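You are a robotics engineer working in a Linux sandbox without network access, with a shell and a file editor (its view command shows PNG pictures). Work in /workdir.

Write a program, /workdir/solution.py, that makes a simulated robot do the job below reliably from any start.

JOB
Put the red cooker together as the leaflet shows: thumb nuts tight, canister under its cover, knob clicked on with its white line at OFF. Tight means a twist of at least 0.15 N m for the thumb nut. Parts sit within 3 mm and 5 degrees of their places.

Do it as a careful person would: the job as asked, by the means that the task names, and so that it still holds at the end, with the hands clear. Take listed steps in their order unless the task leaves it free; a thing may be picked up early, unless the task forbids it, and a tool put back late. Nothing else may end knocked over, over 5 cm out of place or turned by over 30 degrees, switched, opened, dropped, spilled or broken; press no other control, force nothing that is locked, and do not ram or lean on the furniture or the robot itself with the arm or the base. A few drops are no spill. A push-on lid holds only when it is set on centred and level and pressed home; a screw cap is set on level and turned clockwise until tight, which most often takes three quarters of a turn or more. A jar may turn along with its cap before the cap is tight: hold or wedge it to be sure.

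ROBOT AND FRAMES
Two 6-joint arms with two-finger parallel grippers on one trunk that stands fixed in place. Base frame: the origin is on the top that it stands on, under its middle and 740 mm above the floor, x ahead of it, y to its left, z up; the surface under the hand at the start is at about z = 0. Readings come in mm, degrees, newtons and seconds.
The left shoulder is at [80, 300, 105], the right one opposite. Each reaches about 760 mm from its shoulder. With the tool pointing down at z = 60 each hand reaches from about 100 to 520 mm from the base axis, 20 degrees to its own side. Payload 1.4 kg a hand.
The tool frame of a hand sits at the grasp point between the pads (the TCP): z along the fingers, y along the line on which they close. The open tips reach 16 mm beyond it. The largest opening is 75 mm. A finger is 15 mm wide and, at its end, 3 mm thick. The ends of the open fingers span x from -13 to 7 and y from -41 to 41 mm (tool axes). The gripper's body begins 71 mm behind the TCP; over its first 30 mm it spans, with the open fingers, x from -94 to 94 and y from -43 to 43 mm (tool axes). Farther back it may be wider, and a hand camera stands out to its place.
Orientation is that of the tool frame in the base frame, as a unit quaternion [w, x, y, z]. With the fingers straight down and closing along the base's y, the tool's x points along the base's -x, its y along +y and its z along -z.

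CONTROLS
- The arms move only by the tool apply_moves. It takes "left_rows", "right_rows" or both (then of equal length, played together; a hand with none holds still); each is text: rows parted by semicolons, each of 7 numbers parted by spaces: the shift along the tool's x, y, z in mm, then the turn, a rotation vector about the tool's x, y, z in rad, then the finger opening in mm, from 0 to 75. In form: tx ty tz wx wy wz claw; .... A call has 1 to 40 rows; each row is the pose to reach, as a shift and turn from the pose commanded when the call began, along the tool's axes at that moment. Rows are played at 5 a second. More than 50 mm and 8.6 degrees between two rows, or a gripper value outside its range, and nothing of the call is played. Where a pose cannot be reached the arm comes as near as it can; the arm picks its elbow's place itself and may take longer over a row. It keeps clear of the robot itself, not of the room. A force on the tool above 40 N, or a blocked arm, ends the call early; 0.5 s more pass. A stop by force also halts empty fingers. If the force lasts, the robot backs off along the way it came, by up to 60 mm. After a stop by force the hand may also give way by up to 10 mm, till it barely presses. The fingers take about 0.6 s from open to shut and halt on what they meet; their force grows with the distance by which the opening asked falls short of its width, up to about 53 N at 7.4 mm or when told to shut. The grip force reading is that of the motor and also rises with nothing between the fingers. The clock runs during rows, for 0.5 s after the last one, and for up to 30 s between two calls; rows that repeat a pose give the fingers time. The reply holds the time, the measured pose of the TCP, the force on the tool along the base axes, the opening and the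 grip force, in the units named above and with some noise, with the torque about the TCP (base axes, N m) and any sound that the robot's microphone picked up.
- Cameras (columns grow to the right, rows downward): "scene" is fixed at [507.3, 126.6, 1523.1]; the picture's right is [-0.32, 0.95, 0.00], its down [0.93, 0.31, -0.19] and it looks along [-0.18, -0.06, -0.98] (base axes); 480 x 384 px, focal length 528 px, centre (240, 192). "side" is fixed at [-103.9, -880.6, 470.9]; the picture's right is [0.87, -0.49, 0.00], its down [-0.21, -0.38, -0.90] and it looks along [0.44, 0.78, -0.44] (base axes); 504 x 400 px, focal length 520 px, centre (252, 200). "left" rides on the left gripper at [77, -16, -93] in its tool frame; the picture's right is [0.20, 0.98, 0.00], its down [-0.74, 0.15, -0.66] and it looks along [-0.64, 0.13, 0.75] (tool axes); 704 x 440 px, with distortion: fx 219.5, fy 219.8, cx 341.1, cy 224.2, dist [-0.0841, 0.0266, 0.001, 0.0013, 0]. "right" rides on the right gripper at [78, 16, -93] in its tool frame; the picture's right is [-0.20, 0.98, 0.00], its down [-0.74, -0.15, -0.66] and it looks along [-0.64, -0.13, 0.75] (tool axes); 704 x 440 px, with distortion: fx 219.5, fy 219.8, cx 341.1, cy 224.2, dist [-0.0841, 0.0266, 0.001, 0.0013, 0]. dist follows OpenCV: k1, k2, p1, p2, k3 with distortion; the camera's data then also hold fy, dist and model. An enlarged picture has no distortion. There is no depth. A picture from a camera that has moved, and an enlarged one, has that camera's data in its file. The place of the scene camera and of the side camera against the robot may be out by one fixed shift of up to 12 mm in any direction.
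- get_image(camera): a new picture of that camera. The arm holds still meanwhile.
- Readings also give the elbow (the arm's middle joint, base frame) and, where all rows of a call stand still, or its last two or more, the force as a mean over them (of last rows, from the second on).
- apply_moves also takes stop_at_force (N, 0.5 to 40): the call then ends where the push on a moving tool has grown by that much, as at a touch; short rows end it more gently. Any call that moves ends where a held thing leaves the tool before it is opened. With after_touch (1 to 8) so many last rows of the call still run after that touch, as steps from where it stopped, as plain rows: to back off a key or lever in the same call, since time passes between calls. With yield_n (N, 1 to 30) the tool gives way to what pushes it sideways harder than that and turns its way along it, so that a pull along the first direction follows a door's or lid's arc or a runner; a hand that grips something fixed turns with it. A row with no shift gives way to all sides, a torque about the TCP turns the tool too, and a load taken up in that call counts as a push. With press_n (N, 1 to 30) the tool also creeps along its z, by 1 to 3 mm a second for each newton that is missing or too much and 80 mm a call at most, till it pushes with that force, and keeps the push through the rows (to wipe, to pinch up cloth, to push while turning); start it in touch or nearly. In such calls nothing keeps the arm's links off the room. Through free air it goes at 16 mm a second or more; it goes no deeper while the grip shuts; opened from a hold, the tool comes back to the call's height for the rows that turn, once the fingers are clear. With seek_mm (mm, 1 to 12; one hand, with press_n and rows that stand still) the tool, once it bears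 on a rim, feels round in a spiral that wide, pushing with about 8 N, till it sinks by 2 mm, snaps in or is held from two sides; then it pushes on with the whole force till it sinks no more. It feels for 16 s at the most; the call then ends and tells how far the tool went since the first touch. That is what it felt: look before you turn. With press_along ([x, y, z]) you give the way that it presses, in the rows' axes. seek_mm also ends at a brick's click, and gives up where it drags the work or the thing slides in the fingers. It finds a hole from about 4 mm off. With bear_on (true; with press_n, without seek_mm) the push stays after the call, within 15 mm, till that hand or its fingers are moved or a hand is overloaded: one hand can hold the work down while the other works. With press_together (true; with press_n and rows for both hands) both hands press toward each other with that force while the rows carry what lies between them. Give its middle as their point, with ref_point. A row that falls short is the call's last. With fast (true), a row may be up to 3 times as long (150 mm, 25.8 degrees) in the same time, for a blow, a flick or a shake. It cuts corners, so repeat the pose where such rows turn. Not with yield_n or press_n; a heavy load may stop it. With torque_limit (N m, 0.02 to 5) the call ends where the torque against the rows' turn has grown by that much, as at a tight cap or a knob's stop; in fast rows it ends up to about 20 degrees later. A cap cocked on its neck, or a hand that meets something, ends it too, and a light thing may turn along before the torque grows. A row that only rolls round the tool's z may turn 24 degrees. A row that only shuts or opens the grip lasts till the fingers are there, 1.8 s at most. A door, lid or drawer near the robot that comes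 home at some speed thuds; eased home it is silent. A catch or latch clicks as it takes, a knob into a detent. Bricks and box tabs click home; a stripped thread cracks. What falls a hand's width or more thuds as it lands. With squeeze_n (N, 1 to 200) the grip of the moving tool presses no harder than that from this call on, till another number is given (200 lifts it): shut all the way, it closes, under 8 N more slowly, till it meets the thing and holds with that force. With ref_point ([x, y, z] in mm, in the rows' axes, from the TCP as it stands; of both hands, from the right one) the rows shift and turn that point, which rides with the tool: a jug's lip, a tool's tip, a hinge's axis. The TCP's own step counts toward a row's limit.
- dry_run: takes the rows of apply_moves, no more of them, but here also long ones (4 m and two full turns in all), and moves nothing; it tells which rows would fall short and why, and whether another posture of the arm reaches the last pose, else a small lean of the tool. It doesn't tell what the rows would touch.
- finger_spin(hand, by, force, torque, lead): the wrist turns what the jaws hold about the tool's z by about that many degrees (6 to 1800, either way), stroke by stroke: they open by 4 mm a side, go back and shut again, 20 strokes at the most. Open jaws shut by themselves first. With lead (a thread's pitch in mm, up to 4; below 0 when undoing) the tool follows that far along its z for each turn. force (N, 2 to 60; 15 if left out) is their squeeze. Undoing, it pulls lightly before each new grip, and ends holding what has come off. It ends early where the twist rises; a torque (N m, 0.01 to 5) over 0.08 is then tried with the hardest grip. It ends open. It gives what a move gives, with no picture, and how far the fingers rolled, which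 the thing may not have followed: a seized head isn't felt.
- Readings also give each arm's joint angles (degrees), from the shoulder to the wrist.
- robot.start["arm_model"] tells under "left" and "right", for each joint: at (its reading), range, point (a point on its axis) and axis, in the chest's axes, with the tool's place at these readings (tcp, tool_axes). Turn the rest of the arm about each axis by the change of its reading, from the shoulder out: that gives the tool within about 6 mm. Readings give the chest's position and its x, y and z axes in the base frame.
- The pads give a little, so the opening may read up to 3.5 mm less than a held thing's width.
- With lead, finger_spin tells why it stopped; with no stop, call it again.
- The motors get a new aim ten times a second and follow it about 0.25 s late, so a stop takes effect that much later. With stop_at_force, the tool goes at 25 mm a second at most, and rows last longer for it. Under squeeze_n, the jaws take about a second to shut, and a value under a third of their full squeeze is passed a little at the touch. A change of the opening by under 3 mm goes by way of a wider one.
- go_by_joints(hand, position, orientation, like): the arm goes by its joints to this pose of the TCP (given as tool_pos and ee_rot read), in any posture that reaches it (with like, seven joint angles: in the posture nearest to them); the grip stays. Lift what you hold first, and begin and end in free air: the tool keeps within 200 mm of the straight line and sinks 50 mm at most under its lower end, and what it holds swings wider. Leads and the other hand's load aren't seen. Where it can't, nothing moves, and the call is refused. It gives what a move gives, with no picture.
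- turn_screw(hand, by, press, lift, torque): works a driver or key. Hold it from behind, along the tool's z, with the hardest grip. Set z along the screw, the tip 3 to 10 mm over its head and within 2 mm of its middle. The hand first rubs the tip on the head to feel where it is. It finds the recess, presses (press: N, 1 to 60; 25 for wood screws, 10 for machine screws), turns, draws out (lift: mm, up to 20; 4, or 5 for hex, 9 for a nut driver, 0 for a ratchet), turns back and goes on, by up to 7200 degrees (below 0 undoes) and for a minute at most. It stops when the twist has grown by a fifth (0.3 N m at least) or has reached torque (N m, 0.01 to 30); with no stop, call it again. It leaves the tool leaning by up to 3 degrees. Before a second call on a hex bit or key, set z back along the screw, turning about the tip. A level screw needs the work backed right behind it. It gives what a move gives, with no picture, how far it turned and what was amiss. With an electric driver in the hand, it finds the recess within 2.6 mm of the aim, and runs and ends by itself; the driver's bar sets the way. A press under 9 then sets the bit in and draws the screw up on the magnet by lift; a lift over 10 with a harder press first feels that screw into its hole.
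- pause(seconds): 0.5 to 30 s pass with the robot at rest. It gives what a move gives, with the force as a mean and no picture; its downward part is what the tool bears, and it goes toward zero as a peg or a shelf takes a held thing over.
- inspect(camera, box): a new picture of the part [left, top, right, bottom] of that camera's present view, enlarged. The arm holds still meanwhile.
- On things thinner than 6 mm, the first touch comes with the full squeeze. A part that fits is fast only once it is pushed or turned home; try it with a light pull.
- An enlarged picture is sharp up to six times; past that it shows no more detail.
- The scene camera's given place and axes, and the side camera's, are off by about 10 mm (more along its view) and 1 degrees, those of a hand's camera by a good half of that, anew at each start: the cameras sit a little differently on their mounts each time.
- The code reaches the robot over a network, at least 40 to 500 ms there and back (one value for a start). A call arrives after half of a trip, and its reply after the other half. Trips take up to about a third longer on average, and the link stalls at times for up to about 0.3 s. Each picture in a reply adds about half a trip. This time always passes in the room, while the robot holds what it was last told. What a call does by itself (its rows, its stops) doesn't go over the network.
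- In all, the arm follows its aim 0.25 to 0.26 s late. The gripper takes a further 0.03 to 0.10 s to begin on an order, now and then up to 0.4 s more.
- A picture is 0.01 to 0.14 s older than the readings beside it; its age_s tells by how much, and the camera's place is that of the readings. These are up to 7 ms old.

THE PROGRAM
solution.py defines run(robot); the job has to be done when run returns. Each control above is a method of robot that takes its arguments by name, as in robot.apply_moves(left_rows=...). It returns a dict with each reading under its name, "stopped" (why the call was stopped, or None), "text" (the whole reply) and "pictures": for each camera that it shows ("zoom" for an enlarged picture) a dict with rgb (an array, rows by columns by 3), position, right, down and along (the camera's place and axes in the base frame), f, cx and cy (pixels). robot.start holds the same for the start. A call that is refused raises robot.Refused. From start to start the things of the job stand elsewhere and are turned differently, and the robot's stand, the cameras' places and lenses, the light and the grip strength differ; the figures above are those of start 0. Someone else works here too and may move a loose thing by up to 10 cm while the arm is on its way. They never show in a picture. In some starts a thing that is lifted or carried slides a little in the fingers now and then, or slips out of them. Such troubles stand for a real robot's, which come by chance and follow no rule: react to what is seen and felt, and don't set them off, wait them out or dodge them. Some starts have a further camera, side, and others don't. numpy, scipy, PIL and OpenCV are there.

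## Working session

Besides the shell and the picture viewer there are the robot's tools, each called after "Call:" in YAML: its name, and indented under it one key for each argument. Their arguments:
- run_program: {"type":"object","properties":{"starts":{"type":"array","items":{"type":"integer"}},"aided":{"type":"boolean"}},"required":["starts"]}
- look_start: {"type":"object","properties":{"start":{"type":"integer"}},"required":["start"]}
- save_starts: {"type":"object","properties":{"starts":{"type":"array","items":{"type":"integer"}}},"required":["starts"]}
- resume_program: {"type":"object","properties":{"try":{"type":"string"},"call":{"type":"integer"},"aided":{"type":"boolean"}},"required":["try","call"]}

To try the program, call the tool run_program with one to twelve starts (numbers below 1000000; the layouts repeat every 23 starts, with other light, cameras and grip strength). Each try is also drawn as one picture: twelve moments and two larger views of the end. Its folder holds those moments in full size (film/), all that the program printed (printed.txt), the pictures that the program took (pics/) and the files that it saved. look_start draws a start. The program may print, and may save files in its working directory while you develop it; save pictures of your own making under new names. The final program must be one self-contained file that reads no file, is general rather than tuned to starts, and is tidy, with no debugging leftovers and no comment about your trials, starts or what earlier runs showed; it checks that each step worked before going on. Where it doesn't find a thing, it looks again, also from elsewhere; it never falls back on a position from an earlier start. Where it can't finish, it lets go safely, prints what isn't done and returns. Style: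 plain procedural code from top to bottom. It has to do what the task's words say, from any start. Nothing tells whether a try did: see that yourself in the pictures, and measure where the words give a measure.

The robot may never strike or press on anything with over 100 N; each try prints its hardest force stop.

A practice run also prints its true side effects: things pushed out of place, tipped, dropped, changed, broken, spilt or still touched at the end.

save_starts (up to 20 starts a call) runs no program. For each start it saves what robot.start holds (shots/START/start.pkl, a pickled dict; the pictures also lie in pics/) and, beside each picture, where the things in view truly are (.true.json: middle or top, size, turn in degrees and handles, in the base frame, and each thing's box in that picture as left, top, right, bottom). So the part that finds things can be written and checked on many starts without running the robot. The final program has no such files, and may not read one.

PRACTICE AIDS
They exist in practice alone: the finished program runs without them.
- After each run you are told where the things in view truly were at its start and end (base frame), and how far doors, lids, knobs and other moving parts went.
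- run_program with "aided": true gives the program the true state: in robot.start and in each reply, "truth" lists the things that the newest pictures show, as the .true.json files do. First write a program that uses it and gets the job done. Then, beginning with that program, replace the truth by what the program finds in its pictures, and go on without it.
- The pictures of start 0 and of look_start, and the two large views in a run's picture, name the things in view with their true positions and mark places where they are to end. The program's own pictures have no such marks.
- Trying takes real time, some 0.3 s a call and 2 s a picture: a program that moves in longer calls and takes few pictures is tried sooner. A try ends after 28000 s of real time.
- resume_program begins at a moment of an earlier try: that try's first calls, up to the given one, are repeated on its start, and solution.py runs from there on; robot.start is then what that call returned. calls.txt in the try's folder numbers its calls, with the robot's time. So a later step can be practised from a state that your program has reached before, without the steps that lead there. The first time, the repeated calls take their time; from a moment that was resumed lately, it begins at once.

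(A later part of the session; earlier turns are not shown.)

```bash
cd /workdir; cat src/h_survey.py src/g_look.py
```

```text
# ---------------------------------------------------------------- finding the parts

PITCH = 3.0
PLAN = np.stack(np.meshgrid(np.arange(10, 760, PITCH), np.arange(-750, 900, PITCH), 12, indexing='ij'), -1)[:, :, 0]
PARTS = [PAN, COVER, CANISTER, RING, NUT, CAP, PRONG, KNOB, BASE]
MAKING_WAY = [[np.array([bearing, 20, 40, 80, 90, 0.0]) for bearing in pair] for pair in ((50, -45), (-20, 50), (-80, -80))]


def plan_index(points):
    index = ((points[:, :2] - PLAN[0, 0, :2]) / PITCH).round().astype(int)
    return tuple(np.clip(index, 0, np.array(PLAN.shape[:2]) - 1).T)


def blurred(layer, mm):
    return cv2.GaussianBlur(layer.astype(np.float32), (0, 0), mm / PITCH)


def table_colour(rgb):
    grey = rgb[np.ptp(rgb, axis=-1) < 0.25 * rgb.max(-1)]
    return np.percentile(grey, 60, axis=0) + 1 if len(grey) else np.full(3, 170.0)


def plan_view(view):
    """The picture laid onto the table's plan, in shares of the table's colour, and where the plan is in plain sight."""
    seen = carry(inv(view.T), PLAN)
    pixels = project(view, seen)
    rgb = cv2.remap(view.rgb, pixels.astype(np.float32), None, cv2.INTER_LINEAR, borderMode=cv2.BORDER_REPLICATE)
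    shown = (pixels > 0).all(-1) & (pixels < view.size).all(-1) & (norm(seen) < 2 * view.T[2, 3])
    shown[shown] = ~hidden(view.screens, seen[shown], np.zeros(3))
    if cell.cooker:
        shown &= abs(PLAN[..., 1] - cell.middle) < 620
        shown[shown] = ~hidden(merge(leaflet(), footings()).hulls, PLAN[shown] - [0, 0, 8], view.T[:3, 3])
    return rgb / table_colour(rgb[shown]), shown


def painted(rgb, paint):
    """How surely each pixel has this paint, from 0 to 1."""
    r, g, b = np.moveaxis(rgb + 0.02, -1, 0)
    brightest, darkest = np.max([r, g, b], 0), np.min([r, g, b], 0)
    grey = darkest / brightest - 0.7
    excess = {'red': np.minimum(r - g, 2 * (r - 2 * g + b)) / r - 0.08,
              'brass': np.minimum(g - b, 2 * (2 * g - r - b)) / g - 0.1,
              'blue': (b - r) / b - 0.18,
              'black': np.minimum(0.85 - brightest, 2 * grey) * 0.6,
              'steel': np.minimum(brightest - 0.5, grey)}[paint]
    return np.clip(excess / 0.15, 0, 1).astype(np.float32)


def clues(rgb, shown, kind):
    """Points of the plan where a patch has a part's paint and size, the likeliest first."""
    layer = painted(rgb, kind.paint)
    if kind.paint == 'steel':
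        light = rgb.mean(-1)
        layer = np.minimum(10 * abs(blurred(light, 2) - blurred(light, 5)), 1) * cv2.erode(layer, np.ones((3, 3)))
    if kind.radius < 50:
        stripes = [cv2.morphologyEx(cv2.dilate(layer, np.ones(thick)), cv2.MORPH_OPEN, np.ones(long))
                   for thick, long in (((1, 3), (35, 1)), ((3, 1), (1, 35)))]
        patches = cv2.morphologyEx(layer, cv2.MORPH_OPEN, cv2.getStructuringElement(cv2.MORPH_ELLIPSE, (27, 27)))
        layer = np.maximum(layer - np.maximum(patches, 0.8 * np.max(stripes, 0)), 0)
    heat = blurred(layer * shown, (0.28 if kind is PRONG else 0.45) * kind.radius)
    peaks = (heat >= cv2.dilate(heat, np.ones((9, 9)))) & (heat > 0.06)
    return PLAN[peaks][np.argsort(-heat[peaks])]


def paint_share(view, kind, T):
    outline = cv2.convexHull(project(view, carry(inv(view.T) @ T, kind.corners)).astype(np.int32))
    inside = cv2.fillConvexPoly(np.zeros(view.rgb.shape[:2], np.uint8), outline, 1) > 0
    return painted(view.rgb[inside] / table_colour(view.rgb[~inside]), kind.paint).sum() / max(inside.sum(), 1)


def identify(arm, kind, clue):
    """Fit a part in each way it can lie to an enlarged picture of the clue. Gives score and pose of the best proven."""
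    eye = eye_of(arm)[:3, 3]

    def on_ray(point, z):
        return eye + (point - eye) * (z - eye[2]) / (point[2] - eye[2])

    ground = FLOOR if over_cooker(on_ray(clue, 75)) else 0 if kind is COOKER else BOARD / 2
    view = snap(arm, clue[None], 1.3 * kind.radius + 15)
    reach, found = 0.3 * kind.radius + 9, []
    for rest in kind.rests:
        m = moved(showing(kind, rest), rest)
        start = shift(*on_ray(clue, ground + m.points[:, 2].mean())[:2], ground)
        yaws = np.arange(0, kind.period if tilt_of(rest) < 1 else 360, 15 if kind.radius < 35 else 7.5)
        lean = 8 if kind.radius < 35 else 1.5
        fit = sight(view, m, [start @ turn(2, a) for a in yaws], reach, stiffness((reach, reach, reach / 3), (lean, lean, 10)), keep=6)
        T = shift(*on_ray(fit.T[:3, 3], np.clip(fit.T[2, 3], ground - 4, ground + 8))) @ turn(2, yaw_of(fit.T)) @ rest
        if kind is PAN:
            T = T @ inv(fit.T) @ by_holes(view, fit.T)
        screened = hidden(view.screens, carry(inv(view.T) @ T, kind.shape.points), np.zeros(3)).mean()
        if screened < 0.5 and paint_share(view, kind, T) > 0.25:
            score = fit.score - 0.05 * (tilt_of(rest) > 1) - 0.12 * (screened > 0.25 and kind.radius < 50)
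            found.append(((score - kind.proof) * fit.length, score, T))
    return max(found, key=lambda f: f[0], default=(0.0, 0.0, EYE))[1:]


def missing(kind):
    return kind.count - sum(thing.kind is kind for thing in cell.things)


def search(arm, kinds, on_cooker=False):
    """Look over all that a camera shows for the things that are missing, and note where the table is bare."""
    view = whole_view(arm)
    rgb, shown = plan_view(view)
    light = blurred(rgb.mean(-1), 4)
    cell.bare |= shown & (np.hypot(*np.gradient(light)) < 0.01) & (painted(rgb, 'steel') > 0.5) & (light > 0.75)

    def strike_off(thing):
        outline = wrapped(placed_balls(thing.T, np.c_[thing.kind.corners, np.full(len(thing.kind.corners), 5)]))
        shown[shown] = ~hidden(outline.hulls, PLAN[shown] - [0, 0, 6], view.T[:3, 3])

    for thing in cell.things:
        if not (on_cooker and (thing.kind is COOKER or thing.kind is PAN and thing.place is not None)):
            strike_off(thing)
    for kind in filter(missing, kinds):
        for clue in clues(rgb, shown, kind)[:3 if kind.radius > 50 else 7 + missing(kind)]:
            if missing(kind) and shown[plan_index(clue[None])][0]:
                score, T = identify(arm, kind, clue)
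                if score > kind.proof and all(norm(middle_of(t) - carry(T, kind.middle)) > 20 for t in cell.things):
                    cell.things.append(make_thing(kind, T))
                    strike_off(cell.things[-1])


def find_cooker():
    for bearing in 0, 40, -20:
        for arm in cell.arms:
            park(arm, [bearing])
        search(None, [COOKER])
        if cell.things:
            cell.cooker, cell.middle = cell.things[0], middle_of(cell.things[0])[1]
            cell.foot = np.clip(carry(cell.cooker.T, COOKER.corners)[:, 0].max() + 15, 500, 530)
            return
    raise Setback('the cooker is not to be seen')


def find_leaflet():
    corners = np.array([(0, -210, 1), (193, -210, 265), (193, 210, 265), (0, 210, 1)])
    card = merge(*[line(a, b, 6) for a, b in zip(corners, np.roll(corners, 1, 0))])
    fit = sight(whole_view(None), card, [shift(530, cell.middle)], 70, stiffness((50, 50, 1), 0.2))
    if fit.score > 0.35:
        cell.middle = fit.T[1, 3]


def follow_cooker():
    """See with the scene camera whether the cooker has been moved."""
    view, m = snap(None, carry(cell.cooker.T, COOKER.corners), 60), assembly()
    trust = stiffness((100, 100, 1), (0.5, 0.5, 10))
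    still = sight(view, m, [cell.cooker.T], 3, trust, keep=1)
    gone = sight(view, m, [cell.cooker.T @ turn(2, a) for a in range(-20, 21, 2)], 110, trust)
    fit = gone if gone.score > still.score + 0.03 else still
    if fit.score > 0.35:
        set_cooker(fit.T)


def survey(kinds, closely=True):
    """Find the missing parts of these kinds: with the scene camera while the arms make way in turn, then with the hands'."""
    for arm in cell.arms:
        park(arm)
    follow_cooker()
    search(None, kinds)
    if mounted():
        search(None, kinds, on_cooker=True)
    for postures in MAKING_WAY:
        if any(map(missing, kinds)):
            for arm, q in sorted(zip(cell.arms, postures), key=lambda pair: pair[1][0]):
                if min(room(arm, q, bulk(arm), obstacles())) > 20:
                    travel(arm, q, 40)
            search(None, kinds)
    for arm in cell.arms:
        for q in [np.array([bearing, *bend, 90, 0.0]) for bend in ((-25, 95, 82), (15, 45, 82)) for bearing in (-60, 0, 60)]:
            if closely and not all(map(loose, kinds)) and min(room(arm, q, bulk(arm), obstacles(), alone=True)) > 20:
                park(other(arm))
                travel(arm, q, 40)
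                search(arm, kinds, on_cooker=True)


# ---------------------------------------------------------------- looking

def eye_of(arm):
    """The true pose of a hand's camera or, with no arm, of the scene camera."""
    return tool(arm) @ arm.mount if arm else cell.scene


def eye_for(view):
    """Where a picture was taken from, by what is known now."""
    return pose_at(view.arm, view.read) @ view.arm.mount if view.arm else cell.scene


def picture_of(arm, box):
    """An enlarged picture, with the camera's true pose and with the pieces of the robot that screen its view."""
    reply = cell.robot.inspect(camera=arm.name if arm else 'scene', box=[int(v) for v in box])
    view = make_view(reply['pictures']['zoom'])
    if arm:
        arm.read = view.read = joints_for(arm.side, view.T @ inv(arm.given_mount))
        view.screens = hulls_at(finger_hulls(finger_gap(arm)), inv(arm.mount))
    else:
        limbs = [balls for a in cell.arms for balls in body_at(a, a.read, hand_balls(a.side, a.gap))]
        view.screens = hulls_at(merge(*map(wrapped, limbs)), inv(cell.scene))
    view.arm, view.T = arm, eye_of(arm)
    return view


def snap(arm, points, border=0.0):
    """A picture that takes in the points and a border of so many mm round them. A stretched arm first comes to rest."""
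    if arm and arm.swaying:
        ask('pause', seconds=2)
        arm.swaying = False
    lens = cell.lenses[arm.name if arm else 'scene']
    size = np.array(lens['rgb'].shape[1::-1])
    seen = carry(inv(eye_of(arm)), points)
    rays = np.concatenate([(seen[:, :2] + b) / np.maximum(seen[:, 2:], 20) for b in (border, -border)])
    rays = np.clip(rays, [-1.7, -1.1], [1.7, 0.55 if arm else 1.1])
    k1, k2 = lens.get('dist', np.zeros(2))[:2]
    square = (rays ** 2).sum(1, keepdims=True)
    pixels = np.clip([lens['cx'], lens['cy']] + lens['f'] * rays * (1 + k1 * square + k2 * square ** 2), 0, size)
    half = size / 2 * max((np.ptp(pixels, axis=0) / size).max(), 0.2)
    middle = np.clip((pixels.min(0) + pixels.max(0)) / 2, half, size - half)
    return picture_of(arm, np.r_[middle - half, middle + half])


def whole_view(arm):
    return snap(arm, carry(eye_of(arm), [[-170, -110, 100], [170, 110, 100]]))


def blockers_in(view, things=()):
    hulls = list(view.screens)
    for thing in things:
        held = view.arm and view.arm.held is thing
        hulls += hulls_at(thing.kind.shape, inv(view.arm.mount) @ view.arm.grip if held else inv(view.T) @ thing.T, 1.0)
    return hulls


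def sight(view, m, guesses, reach, trust, behind=(), keep=5):
    """Fit a model within reach mm of any of the guesses. Gives its best pose, how well that matches, and how firmly."""
    blockers = blockers_in(view, behind)
    guesses = [inv(view.T) @ T for T in guesses]
    pixels = min(reach * view.f / max(carry(guesses[0], m.points.mean(0))[2], 100), 130)
    starts = [(score, T, guess) for guess in guesses for score, T in slide(view, m, guess, pixels, blockers, 2)]
    starts = sorted(starts, key=lambda start: -start[0])[:keep] + [(0, guesses[0], guesses[0])]
    fits = []
    for _, T, guess in starts:
        T, firmness = refine(view, m, T, (14, 9, 5, 3, 2) if pixels > 20 else (7, 4, 3, 2), blockers, guess, trust)
        score, length = match(view, m, T, blockers)
        fits.append(Record(score=score, length=length, T=view.T @ T, seen=T, firmness=firmness))
    return max(fits, key=lambda fit: fit.score)


def showing(kind, T):
    """A part's model at rest. An upright prong has its foot hidden in a socket."""
    return portion(kind.shape, lambda points: points[:, 2] > PRONG.entry) if on_edge(kind, T) else kind.shape


def by_holes(view, T, behind=()):
    """The pan's pose, or that pose after a quarter turn if its two holes show there."""
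    holes = portion(PAN.shape, lambda points: abs(points[:, :2]).min(1) > 50)
    holes = portion(holes, lambda points: abs(points[:, :2]).max(1) < 70)
    here, across = [sight(view, holes, [T @ D], 2, stiffness(1, 0.3), behind, keep=1).score for D in (EYE, ACROSS)]
    return T @ ACROSS if across > max(here + 0.1, 0.35) else T


def over_cooker(point):
    return cell.cooker and (abs(carry(inv(cell.cooker.T), point) - COOKER.middle)[:2] < [158, 120]).all()


def mounted():
    return [thing for thing in cell.things if thing.place is not None]


def loose(kind):
    return [thing for thing in cell.things if thing.kind is kind and thing.place is None]


def holder_of(kind, seat):
    return next((thing for thing in mounted() if thing.kind is kind and norm((thing.place - seat)[:3, 3]) < 20), None)


def assembly():
    return merge(COOKER.shape, *[moved(thing.kind.shape, thing.place) for thing in mounted()])


def set_cooker(T):
    cell.cooker.T = T
    for thing in mounted():
        thing.T = T @ thing.place


# ---------------------------------------------------------------- calibration

def find_fingers(arm):
    """Work out where the camera sits on the hand from how it sees the fingers."""
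    m = finger_edges(finger_gap(arm))
    view = snap(arm, carry(tool(arm), m.points), 12)
    view.screens = []
    guesses = [view.T @ shift(z=depth) @ inv(arm.mount) for depth in range(-18, 19, 3)]
    return sight(view, m, guesses, 14, stiffness(6, 0.4), keep=8)


def weigh(fit, mm, degrees):
    """The square root of a fit's information matrix, allowing for a further error of so many mm and degrees."""
    spread = np.linalg.inv(fit.firmness + stiffness(50, 10)) + np.linalg.inv(stiffness(mm, degrees))
    return np.linalg.cholesky(np.linalg.inv(spread)).T


def adjust(sightings):
    """Find the cooker's pose, the arms' errors and the cameras' poses that agree best with the sightings."""
    first = cell.cooker.T
    spread = np.r_[100, 100, 20, 12, 12, 20, [0.02] * 3, np.tile(np.repeat([0.8, 3, 4, 0.4, 0.004], 3), 2)]
    roots = [weigh(fit, 1, 0.3) if view.arm else weigh(fit, (2, 2, 6), (3, 3, 0.3)) for view, fit in sightings]

    def misses(x, weights):
        v = x * spread
        set_cooker(shift(*first[:2, 3] + v[:2]) @ turn(2, yaw_of(first) + v[2]))
        cell.scene = cell.given_scene @ from_twist(v[3:9])
        for arm, own in zip(cell.arms, (v[9:24], v[24:])):
            arm.offsets, arm.mount = own[:6], from_twist(own[9:]) @ arm.seen_mount
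            arm.drift = own[6:9] + (links(arm.side, READY)[-1] - links(arm.side, READY + arm.offsets)[-1])[:3, 3]
        return np.concatenate([x] + [weight * root @ to_twist(inv(eye_for(view) @ fit.seen) @ cell.cooker.T)
                                     for (view, fit), root, weight in zip(sightings, roots, weights)])

    x, even = np.zeros(len(spread)), np.ones(len(sightings))
    weights = even
    for _ in range(4):
        x = least_squares(misses, x, method='lm', ftol=1e-3, args=(weights,)).x
        weights = 1 / np.hypot(1, norm(misses(x, even)[len(x):].reshape(-1, 6)) / 4)


def lookouts(arm, points, count):
    """Postures, as unlike each other as can be, from which a hand's camera sees most of the points."""
    random = np.random.default_rng(0)
    packed, hand, screen = obstacles(), bulk(arm), hulls_at(finger_hulls(75), inv(arm.mount))
    x, y = points.mean(0)[:2] - [60, 300 * arm.side]
    bearing = -arm.side * np.degrees(np.arctan2(y, x))
    found = []
    for q in random.uniform([bearing - 25, -25, 35, 45, 70, -100], [bearing + 25, 55, 115, 83, 110, 100], (4000, 6)):
        T = pose_at(arm, q)
        if 150 < T[2, 3] < 260 and T[2, 2] < -0.6:
            seen = carry(inv(T @ arm.mount), points)
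            inside = (abs(seen[:, 0]) < 1.2 * seen[:, 2]) & (abs(seen[:, 1] + 0.25 * seen[:, 2]) < 0.7 * seen[:, 2])
            share = np.mean(inside & ~hidden(screen, seen, np.zeros(3)))
            if share > 0.3 and leeway(q).min() > 3 and min(np.subtract(room(arm, q, hand, packed), [50, 20])) > 0:
                found.append((share - norm(seen).mean() / 1500, q))
    found = np.array([q for _, q in sorted(found, key=lambda f: -f[0])[:8 * count]])
    chosen = list(found[:1])
    while 0 < len(chosen) < min(count, len(found)):
        chosen.append(found[norm((found[:, None] - chosen) * [1, 1, 1, 1, 2, 0.4]).min(1).argmax()])
    return chosen


def calibrate_mount(arm):
    """Look at the fingers against several backgrounds until two views agree."""
    fits = []
    for q in lookouts(arm, carry(cell.cooker.T, COOKER.shape.points[::10]), 5):
        travel(arm, q, 40)
        fits.append(find_fingers(arm))
        best = max(fits, key=lambda fit: fit.score)
        if sum(norm(fit.seen[:3, 3] - best.seen[:3, 3]) < 1.2 for fit in fits) > 1:
            break
    arm.mount = arm.seen_mount = inv(best.seen)


def calibrate(arm, sightings):
    """Learn the arm's errors from views of the cooker, searching less widely as the views come to agree."""
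    calibrate_mount(arm)
    views = []
    for q in lookouts(arm, carry(cell.cooker.T, COOKER.shape.points[::10]), 7):
        travel(arm, q, 40)
        ask('pause', seconds=0.5)
        views.append(snap(arm, carry(cell.cooker.T, COOKER.corners), 30))
    random, centre = np.random.default_rng(0), shift(*COOKER.middle)
    fits, doubt = [Record(score=0.0)] * len(views), 1.0
    for _ in range(7):
        for k, view in enumerate(views):
            view.T = eye_for(view)
            swings = random.normal(0, doubt, (int(50 * doubt), 6)) * [15, 15, 12, 0.05, 0.05, 0.05]
            guesses = [cell.cooker.T @ centre @ from_twist(v) @ inv(centre) for v in (np.zeros(6), *swings)]
            fit = sight(view, COOKER.shape, guesses, 45 * doubt, stiffness(30, 6))
            fit = sight(view, COOKER.shape, [fit.T], 4, stiffness(10, 2), keep=1)
            fits[k], view.slopes = max(fits[k], fit, key=lambda f: f.score), {}
        least = max(0.42, (0.75 + 0.15 * doubt) * sorted(fit.score for fit in fits)[-2])
        good = [(view, fit) for view, fit in zip(views, fits) if fit.score > least]
        adjust(sightings + good)
        doubt *= 0.35 if len(good) > 1 else 1
        if doubt < 0.1:
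            return sightings + good
    raise Setback(f'the {arm.name} hand camera does not make out the cooker')
```

```bash
cd /workdir; sed -n 1,290p src/j_job.py
```

```text
# ---------------------------------------------------------------- close looks

TILTS = [turn(2, a) @ turn(0, 16) @ turn(2, -a) for a in range(0, 360, 60)]


def level(T, kind):
    """The pose set upright about the part's middle."""
    return shift(*carry(T, kind.middle)) @ turn(2, yaw_of(T)) @ shift(*-kind.middle)


def unrolled(T):
    """A canister's pose, rolled about its axis until its z points up as far as it can."""
    return T @ turn(1, np.degrees(np.arctan2(T[2, 0], T[2, 2])))


def viewpoint(arm, kind, T, grip, height):
    """Joint angles from which to look at a part: over its grip, but aside where it would show edge-on."""
    return hover(arm, T @ grip @ shift(y=-40 * arm.side * on_edge(kind, T) * abs(grip[1, 1])), height)


def likely_poses(kind, T):
    """Poses in which a part may lie that was roughly seen at pose T, and how far to trust them."""
    centre = shift(*kind.middle)
    may_lean = (kind.radius < 50 or over_cooker(T[:3, 3])) and not on_edge(kind, T)
    swings = [EYE] + [D for D in TILTS if may_lean] + [turn(2, a) for a in (-8, -3, 3, 8) if kind.period != ROUND]
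    swings += [shift(x, y) for x in (-20, 0, 20) for y in (-20, -9, 9, 20) if kind.radius > 50]
    poses = [T @ centre @ D @ inv(centre) for D in swings] + [shift(z=h) @ T for h in (-20, -13, -6, 6, 13, 20)]
    poses += [pose @ centre @ turn(2, 180) @ inv(centre) for pose in poses if kind.period == 360]
    return poses, stiffness(20, 8 if may_lean else (2, 2, 8))


def look_at(arm, thing, widely=False):
    """Find a thing's pose with a hand's camera, close to where it is thought to be or else more widely."""
    kind = thing.kind
    if thing.place is not None or (widely and over_cooker(thing.T[:3, 3])):
        look_at_cooker(arm, shift(*carry(inv(cell.cooker.T), thing.T[:3, 3])), 10 if widely else 5, thing)
    if thing.place is not None:
        return
    if widely:
        reach, (guesses, trust) = max(20, 0.35 * kind.radius), likely_poses(kind, thing.T)
    else:
        reach, guesses, trust = 7, [thing.T], stiffness(2, 1) if on_edge(kind, thing.T) else stiffness(5, 8)
    view = snap(arm, carry(thing.T, kind.corners), reach + 4)
    m, behind = showing(kind, thing.T), [t for t in (cell.cooker, *mounted()) if t is not thing]
    fit = sight(view, m, guesses, reach, trust, behind, keep=len(guesses) // 3 + 2)
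    if kind is CANISTER:
        fit.T = unrolled(fit.T)
    if tilt_of(fit.T) < 25 and not on_edge(kind, thing.T):
        upright = sight(view, m, [level(fit.T, kind)], 2, stiffness(5, (0.7, 0.7, 5)), behind, keep=1)
        fit = upright if upright.score > fit.score - 0.05 else fit
    if fit.score > (0.38 if widely else 0.3):
        thing.T = by_holes(view, fit.T, behind) if kind is PAN and widely else fit.T
    elif widely:
        forget(thing)
        raise Setback(f'the {kind.name} is not where it was')
    else:
        look_at(arm, thing, widely=True)


def holds(arm):
    return max(arm.width - 5, 1.2) < finger_gap(arm) < arm.width + 3


def look_in_hand(arm, also=np.zeros((0, 3))):
    """Find how the held thing lies in the fingers. Gives the picture, which also takes in the further points.

    The farther it would have slid or swung, the more clearly the picture has to say so.
    """
    kind, pads, behind = arm.held.kind, tool(arm) @ shift(z=9.5), [cell.cooker, *mounted()]
    if not holds(arm):
        raise Setback(f'the {kind.name} is not in the fingers')
    was, pinched = tool(arm) @ arm.steady_grip, tool(arm) @ arm.first_grip
    view = snap(arm, np.r_[carry(was, kind.corners), also], 10)
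    depth = 16 - carry(arm.first_grip, kind.corners)[:, 2].min()
    sunk = [shift(z=-drop) @ pinched for drop in np.arange(0, np.clip(depth - 1, 1, 21), 5)]
    swung = [pads @ turn(1, a) @ inv(pads) @ was for a in (0, -5, 5, -12, 12)]
    m = showing(kind, was) if over_cooker(was[:3, 3]) and arm.width > 50 else kind.shape
    kept = sight(view, m, [was], 1, stiffness(0.6, 0.5), behind, keep=0)

    def credit(fit):
        mm, degrees = norm(carry(fit.T, kind.middle) - carry(was, kind.middle)), angle_of(inv(was) @ fit.T)
        doubt = 0.04 + min(mm / 150, 0.08) + min(degrees / 40, 0.2)
        return fit.score if fit is kept else fit.score * min(fit.length / (0.9 * kept.length + 1), 1) - doubt

    fit = max(kept, sight(view, m, [was] + sunk, 8, stiffness(3, 1.5), behind),
              sight(view, m, swung, 8, stiffness(3, 4), behind), key=credit)
    if fit.score < (0.15 if kind.paint == 'black' else 0.25):
        arm.grip = arm.steady_grip = arm.first_grip
        raise Setback(f'the {kind.name} does not lie in the fingers as it should')
    arm.grip = inv(tool(arm)) @ (was @ unrolled(inv(was) @ fit.T) if kind is CANISTER else fit.T)
    if fit is not kept or fit.score > arm.steady_score:
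        arm.steady_grip, arm.steady_score = arm.grip, fit.score
    return view


def in_pan(points):
    return abs(points[..., :2]).max(-1) < 106


def look_at_cooker(arm, seat, reach, screen):
    """Find the cooker's pose as this arm has it in its present posture, past the thing that screens the seat."""
    m = assembly()
    broad = screen.kind is PAN or screen.kind is COVER
    if screen.kind.radius < 50:
        m = portion(m, lambda points: in_pan(points) == in_pan(seat[:3, 3]))
    view = snap(arm, carry(cell.cooker.T, m.points), 5)
    depth = 1.5 if broad else reach / 2
    guesses = [cell.cooker.T @ seat @ shift(z=h) for h in (0, -depth, depth)]
    fit = sight(view, moved(m, inv(seat)), guesses, reach, stiffness((reach, reach, depth), (0.5, 0.5, 1)), [screen])
    if 0 < fit.score < 0.25:
        raise Setback('the cooker is not where it was')
    set_cooker(fit.T @ inv(seat))


def look_at_seat(arm, seat, reach):
    """Find the held thing and the cooker, and then, close up, the very feature that is to take the thing."""
    thing, kind = arm.held, arm.held.kind
    look_at_cooker(arm, seat, reach, thing)
    view = look_in_hand(arm, carry(cell.cooker.T @ seat, kind.corners))
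    if kind.radius < 50:
        guide = next(t for t in (cell.cooker, *mounted()) if t.kind is kind.guide)
        m = moved(guide.kind.shape, inv(cell.cooker.T @ seat) @ guide.T)
        m = portion(m, lambda points: norm(points[:, :2]) < kind.radius)
        fit = sight(view, m, [cell.cooker.T @ seat], 1, stiffness((1.2, 1.2, 0.05), 0.02),
                    [t for t in (thing, *mounted()) if t is not guide], keep=0)
        set_cooker(fit.T @ inv(seat))


def off_seat(kind, T, seat):
    """How far a part at pose T is from its seat: sideways, upward at its highest corner, and in degrees."""
    D = inv(cell.cooker.T @ seat) @ T
    twist = 0 if kind.period == ROUND else wrap(yaw_of(D), kind.period)
    D = unrolled(D) if kind is CANISTER else D
    return np.array([norm((carry(D, kind.middle) - kind.middle)[:2]), (carry(D, kind.corners) - kind.corners)[:, 2].max(),
                     np.hypot(twist, tilt_of(D))])


def entered(kind, T, seat):
    """Whether a part at pose T has gone into its seat, or as far onto its peg as it goes freely.

    The canister has play along its bay and so has to be nearer.
    """
    limits = 2 if kind is CANISTER else 5, kind.proud + 1.1 if kind.proud else 0.55 * kind.entry, 6
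    return (off_seat(kind, T, seat) < limits).all()


def sits(arm, thing, seat):
    """Whether a hand's camera shows the thing in its seat."""
    kind = thing.kind
    thing.T = cell.cooker.T @ seat
    look_at_cooker(arm, seat, 5, thing)
    thing.T = cell.cooker.T @ seat
    view = snap(arm, carry(thing.T, kind.corners), 12)
    m, behind = showing(kind, thing.T), [cell.cooker, *mounted()]
    home = sight(view, m, [thing.T], 1, stiffness(1, 0.5), behind, keep=0)
    astray = sight(view, m, [thing.T @ shift(z=h) for h in (0, kind.entry / 2, kind.entry)], 6, stiffness(5, 6), behind)
    fit = astray if astray.score * min(astray.length / (home.length + 1), 1) > home.score + 0.1 else home
    thing.T = fit.T
    limits = [3 + kind.radius / 100, min(0.6 * kind.entry, 2 + kind.radius / 20), 4]
    return fit.score > 0.25 and (off_seat(kind, thing.T, seat) < limits).all()


# ---------------------------------------------------------------- picking up and putting down

def sink(arm, goal, step, push, steer=False):
    """Lower the tool onto a pose in steps, until it is there or bears on something and lags by push mm. Gives the height left."""
    height = left = tool(arm)[2, 3] - goal[2, 3]
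    bears = False
    while left > 0.6 and left - height < (push if bears else 3 * push):
        height = height - 2 if left - height > 2 else max(height - step, min(height - 2, 0))
        miss = glide(arm, shift(z=height) @ goal, 4)
        stalls = left - height + miss[2] < 0.6 and (push_on(arm) > 4 or not steer)
        bears, left = stalls or push_on(arm) > 9, height - miss[2]
        if steer and miss[2] > -2:
            make_up(arm, miss * [0.7, 0.7, 0])
    return left


def rise(arm, height):
    """Go straight up, as far as the joints allow."""
    start = tool(arm)
    follow(arm, [above(arm, start, h) for h in np.linspace(0, height, int(height / 5) + 2)[1:]], 10)


def grasp(plan):
    arm, thing, kind = plan.arm, plan.thing, plan.thing.kind
    depth = carry(thing.T, kind.corners)[:, 2].max() - carry(thing.T @ plan.grip, [0, 0, 16])[2]
    for again in False, True:
        was, near = thing.T, above(arm, thing.T @ plan.grip, min(depth, 20) + 8)
        if on_edge(kind, was) and not again:
            travel(arm, near)
        settle(arm, pose_at(arm, near))
        look_at(arm, thing)
        if angle_of(inv(was) @ thing.T) > 30:
            raise Setback(f'the {kind.name} lies otherwise than it seemed')
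        if norm((thing.T - was)[:2, 3]) < 6:
            break
    if sink(arm, thing.T @ plan.grip, 8, 4, steer=True) > 5:
        raise Setback(f'the fingers do not get round the {kind.name}')
    arm.width = plan.width
    set_gap(arm, 0, squeeze_n=200)
    if not holds(arm):
        raise Setback(f'the fingers missed the {kind.name}')
    grip = inv(tool(arm)) @ thing.T
    pinch = grip @ plan.grip
    squared = shift(pinch[0, 3], 0, pinch[2, 3]) @ swing(pinch[:3, 1], EYE[1, :3]) @ shift(*-pinch[:3, 3]) @ grip
    arm.grip = arm.steady_grip = arm.first_grip = squared
    arm.held, arm.steady_score, thing.place, thing.looks = thing, 0.0, None, 0


def lift(arm):
    rise(arm, lift_of(arm.held.kind, arm.held.T) + 15)
    look_in_hand(arm)


def best_spin(plan):
    """Which of the ways to set the held thing at the plan's end suits the hand best."""
    arm = plan.arm
    for grip in inv(arm.grip), plan.grip:
        cost, end = put_costs(arm, plan.thing, plan.end, plan.seated, (plan.tipped @ grip)[None], np.array([arm.width]))
        if cost[0] < np.inf:
            return inv(plan.end) @ end[0]
    raise Setback(f'there is no room to put the {plan.thing.kind.name} down')


def let_go(arm):
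    thing = arm.held
    thing.T = tool(arm) @ arm.grip
    set_gap(arm, arm.width + thing.kind.play)
    arm.held = None


def set_down(plan, by_sight=True):
    arm = plan.arm
    end = plan.end @ best_spin(plan) @ plan.tipped
    travel(arm, hover(arm, end @ inv(arm.grip), 34))
    if by_sight:
        look_in_hand(arm)
    goal = end @ inv(arm.grip)
    settle(arm, shift(z=16) @ goal)
    sink(arm, shift(z=-12) @ goal, 4, 3.5)
    let_go(arm)
    rise(arm, 40)


# ---------------------------------------------------------------- fitting a part

TIGHT = 0.24
NUDGES = np.array([(0, 0), (0, 0), (0, -1), (0, 1), (0, 0), (-1, 0), (1, 0), (0, -2), (0, 2),
                   (-1, 1), (1, -1), (-1, -1), (1, 1), (-2, 0), (2, 0)])


def engage(arm, seat):
    """Lower the held thing into its seat. Where it stays on the rim, lift it and try again, allowing for how it missed.

    The canister goes down a little forward, till its end is past the stop behind it.
    """
    thing, kind = arm.held, arm.held.kind
    bias, forward = np.zeros(2), np.array([0, -4 * (kind is CANISTER)])

    def goal(height, aside=(0, 0)):
        return cell.cooker.T @ seat @ shift(*aside, height) @ inv(arm.grip)

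    if kind is PAN:
        inward = unit((cell.cooker.T - goal(0))[:2, 3])
        travel(arm, hover(arm, shift(*55 * inward) @ goal(0), 50))
    else:
        travel(arm, hover(arm, goal(0), kind.peek + 16))
    look_at_seat(arm, seat, 10)
    for nudge in NUDGES * kind.slop:
        if clearance(placed_balls(seat @ inv(arm.grip), hand_balls(arm.side, arm.width)), bundle(assembly().hulls)) < -6:
            raise Setback(f'the {kind.name} has slid too far in the fingers')
        settle(arm, pose_at(arm, above(arm, goal(0), kind.peek)))
        look_at_seat(arm, seat, 3)
        swoop(arm, goal(kind.entry + 2.5, nudge - bias + forward), 0.45 if kind.radius < 50 else 0.7)
        if forward.any():
            sink(arm, goal(16, nudge - bias + forward), 6, 3.5)
        sink(arm, goal(kind.proud - 2, nudge - bias), 6, 3.5)
        unloaded = cell.cooker.T
        look_at_cooker(arm, seat, 4, thing)
        look_in_hand(arm)
        if entered(kind, tool(arm) @ arm.grip, seat):
            return
        if off_seat(kind, tool(arm) @ arm.grip, seat)[2] < 5:
            bias += 0.5 * np.clip((inv(cell.cooker.T @ seat) @ tool(arm) @ arm.grip)[:2, 3] - nudge, -3, 3)
        set_cooker(unloaded)
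        rise(arm, kind.peek - 4)
    raise Setback(f'the {kind.name} does not go into its place')
```

```bash
cd /workdir; sed -n 290,530p src/j_job.py
```

```text
    raise Setback(f'the {kind.name} does not go into its place')


def twist_on(arm):
    """The torque with which the work holds against a clockwise turn."""
    return cell.reply[arm.name + '_moment'][2]


def stroke_range(arm, nut, seat, grip):
    """The angles about the stud, from the first to the last, through which the hand can turn a nut with ease."""
    packed = obstacles(without=[nut])

    def cost(a):
        T = cell.cooker.T @ seat @ turn(2, a) @ grip
        return strain(arm, T, 8) if crowding(arm, T, 26 + NUT.play, packed) < np.inf else np.inf

    first = last = 0
    while first - last < 150 and min(cost(first + 15), cost(last - 15)) < (7 if first - last < 60 else 2):
        first, last = (first + 15, last) if cost(first + 15) < cost(last - 15) else (first, last - 15)
    return first, min(last, first - 30)


def screw(arm, seat, grip):
    """Run the held nut down its stud, stroke by stroke with a light grip, and tighten it with a hard one."""
    nut, upright = arm.held, cell.cooker.T @ seat
    first, last = stroke_range(arm, nut, seat, grip)
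    centres = {a: (tool(arm) @ arm.grip)[:3, 3] for a in (first, last)}

    def pose(a):
        centre = centres[last] + (centres[first] - centres[last]) * (a - last) / (first - last)
        return shift(*centre - upright[:3, 3]) @ upright @ turn(2, a)

    def sweep(a, b, gap, wait, hold=grip, **options):
        arm.gap = gap
        way = [pose(c) @ hold for c in [a] * wait + list(np.linspace(a, b, int(abs(b - a) / 15.1) + 2)[1:]) + [b]]
        if not follow(arm, joints_at(arm, np.array(way)), 11, **options):
            raise Setback(f'the {arm.name} arm was held up')
        return way[-1][:3, 3] - tool(arm)[:3, 3]

    def find_centre(a):
        nut.T = pose(a)
        look_at(arm, nut)
        centres[a] = middle_of(nut) - NUT.middle

    nut.T, arm.held = tool(arm) @ arm.grip, None
    sweep(0, last, 0, 0, inv(arm.grip), squeeze_n=18)
    idle, wide = [0.08], arm.width + NUT.play
    for stroke in range(int(360 * (NUT.proud + 3) / (first - last)) + 4):
        if stroke % 4 == 0:
            set_gap(arm, wide)
            find_centre(last)
        miss = sweep(last, first, wide, 3)
        make_up(arm, 0.8 * miss)
        if stroke % 4 == 0:
            find_centre(first)
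        if stroke % 4 == 0 or norm(miss) > 2:
            sweep(first, first, wide, 0)
        sweep(first, first - 2.5, 0, 3, squeeze_n=200)
        if not holds(arm):
            raise Setback('the fingers missed the thumb nut')
        a, twists = first - 2.5, [twist_on(arm) - np.median(idle)]
        while 0.08 < twists[-1] < TIGHT and len(twists) < 14:
            sweep(a, a - 1.2, 0, 0)
            a -= 1.2
            twists.append(twist_on(arm) - np.median(idle))
        if twists[-1] >= TIGHT or (len(twists) == 14 and np.median(twists[7:]) > 0.18):
            set_gap(arm, wide)
            return
        idle.append(min(twist_on(arm), 0.16))
        sweep(a, last, 0, 0, squeeze_n=18)
    raise Setback('the thumb nut does not come tight')


def click_on(arm):
    """Press the held knob down its spindle until it snaps in, and let go of it."""
    start, arm.held.T, arm.held = tool(arm), tool(arm) @ arm.grip, None
    for depth in range(3, 19, 3):
        glide(arm, shift(z=-depth) @ start, 3)
        if 'snap' in cell.reply['text'] or push_on(arm) > 22:
            break
    glide(arm, tool(arm))
    set_gap(arm, arm.width + KNOB.play)


def insert(plan):
    """Fit the held thing, let go of it and see that it sits as it should."""
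    arm, thing, kind = plan.arm, plan.thing, plan.thing.kind
    if plan.begun and kind.proud:
        seat = min(plan.seat @ kind.spins, key=lambda T: angle_of(inv(cell.cooker.T @ T) @ thing.T))
    else:
        lift(arm)
        seat = plan.seat @ best_spin(plan)
        engage(arm, seat)
    if kind is NUT:
        screw(arm, seat, plan.grip)
    elif kind is KNOB:
        click_on(arm)
    else:
        let_go(arm)
    rise(arm, 45 if kind is CANISTER else 28)
    thing.T = cell.cooker.T @ seat
    if kind is PRONG:
        travel(arm, viewpoint(arm, kind, thing.T, plan.grip, 45))
    if not sits(arm, thing, seat):
        raise Setback(f'the {kind.name} does not sit in its place')
    thing.place = seat


def as_planned(plan, seats):
    """Whether a loose thing lies about as the plan has it. With each look, more leeway is given."""
    thing = plan.thing
    thing.looks += 1
    if not plan.begun and any(entered(thing.kind, thing.T, seat) and not holder_of(thing.kind, seat) for seat in seats):
        return False
    change = inv(plan.start) @ thing.T
    return norm(change[:3, 3]) < 8 + 4 * thing.looks and angle_of(change) < 5 + 3 * thing.looks


def move_part(kind, seats):
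    """Take one part to its seat, or to a better place on the way there, unless a close look upsets the plan."""
    set_cooker(shift(*cell.cooker.T[:2, 3]) @ turn(2, yaw_of(cell.cooker.T)))
    if not loose(kind):
        raise Setback(f'no {kind.name} is to be seen')
    plan = plan_step(kind, seats)
    if plan.cost == np.inf:
        cell.berth = max(cell.berth - 4, -5)
        raise Setback(f'no hand can bring the {kind.name} to its place')
    arm, thing = plan.arm, plan.thing
    thing.T = plan.start
    park(other(arm))
    arm.gap = wide_gap(kind, thing.T, plan.width)
    travel(arm, viewpoint(arm, kind, thing.T, plan.grip, 55))
    look_at(arm, thing, widely=True)
    plan.begun = plan.seated and entered(kind, thing.T, plan.seat)
    if plan.begun and not kind.proud and sits(arm, thing, plan.seat):
        thing.place = plan.seat
    elif thing.place is not None or as_planned(plan, seats):
        grasp(plan)
        if plan.seated:
            insert(plan)
        else:
            lift(arm)
            set_down(plan)


def stow(arm):
    """Set down what a hand still holds: where it came from, on the free spot that suits it best, or else just below."""
    thing, kind, grips = arm.held, arm.held.kind, inv(arm.grip)[None]
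    spots = [T for rest in kind.rests for T in free_spots(thing, rest)]
    spots = [thing.T] * (kind is not PRONG) + sorted(spots, key=lambda T: grip_costs(arm, kind, T, grips, 15)[0][0])[:20]
    costs = [put_costs(arm, thing, T, False, grips, np.array([arm.width]))[0][0] + 3 * (T is not thing.T) for T in spots]
    if min(costs, default=np.inf) < np.inf:
        set_down(Record(arm=arm, thing=thing, end=spots[np.argmin(costs)], tipped=EYE, grip=grips[0], seated=False), False)
    else:
        sink(arm, shift(z=-tool(arm)[2, 3]) @ tool(arm), 6, 3.5)
        let_go(arm)
        rise(arm, 40)


def clear_hands():
    """Empty both hands and lift them clear."""
    ask('pause', seconds=1)
    for arm in cell.arms:
        if arm.held and not holds(arm):
            forget(arm.held)
            arm.held = None
        if arm.held:
            rise(arm, 30)
            stow(arm)
        elif tool(arm)[2, 2] < -0.3:
            set_gap(arm, max(arm.gap, finger_gap(arm) + 8))
            rise(arm, 40)


def do_step(kind, seats):
    """Fill the seats. After a setback, clear the hands and look round anew."""
    upset, cell.berth = False, BERTH
    for _ in range(5 * len(seats) + 6):
        try:
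            if upset:
                clear_hands()
            if upset or missing(kind):
                survey([kind])
            upset = False
            move_part(kind, seats)
        except Setback as setback:
            print(f'Setback: {setback}.')
            upset = True
            for arm in cell.arms:
                arm.failures.append(tool(arm))
        if all(holder_of(kind, seat) for seat in seats):
            return True
    return False


def wake(robot):
    cell.robot, cell.lenses = robot, robot.start['pictures']
    cell.arms = [make_arm('left', 1), make_arm('right', -1)]
    cell.things, cell.fixtures, cell.cooker, cell.berth = [], [], None, BERTH
    cell.bare = np.zeros(PLAN.shape[:2], bool)
    cell.scene = cell.given_scene = make_view(cell.lenses['scene']).T
    take_readings(robot.start)
    for arm in cell.arms:
        arm.mount = arm.seen_mount = arm.given_mount = inv(read_pose(robot.start, arm)) @ make_view(cell.lenses[arm.name]).T
        start_afresh(arm)


def get_ready():
    """Find the cooker and the parts, and calibrate the cameras and arms against the cooker."""
    find_cooker()
    for arm in cell.arms:
        park(arm)
    view = snap(None, carry(cell.cooker.T, COOKER.corners), 30)
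    sightings = [(view, sight(view, COOKER.shape, [cell.cooker.T], 8, stiffness(25, 1.5)))]
    for arm in cell.arms[::-1]:
        park(other(arm))
        sightings = calibrate(arm, sightings)
    park(cell.arms[0])
    find_leaflet()
    survey(PARTS, closely=False)
    cell.fixtures = [hulls_at(solid(rect(-8, 32, -7, 7), -8, 16), t.T)[0] for t in loose(PRONG) if on_edge(PRONG, t.T)]
    cell.fixtures += [hulls_at(solid(rect(-28, 28, -55, 55), -37, -12), t.T)[0] for t in loose(CANISTER)]


def run(robot):
    wake(robot)
    todo = list(STEPS)
    try:
        get_ready()
        while todo and do_step(*todo[0]):
            todo.pop(0)
        if todo:
            clear_hands()
        for arm in cell.arms:
            park(arm)
    except Setback as setback:
        print(f'Stopped: {setback}.')
    print('Not fitted: ' + ', '.join(kind.name for kind, _ in todo) + '.' if todo else 'The cooker is put together.')
```

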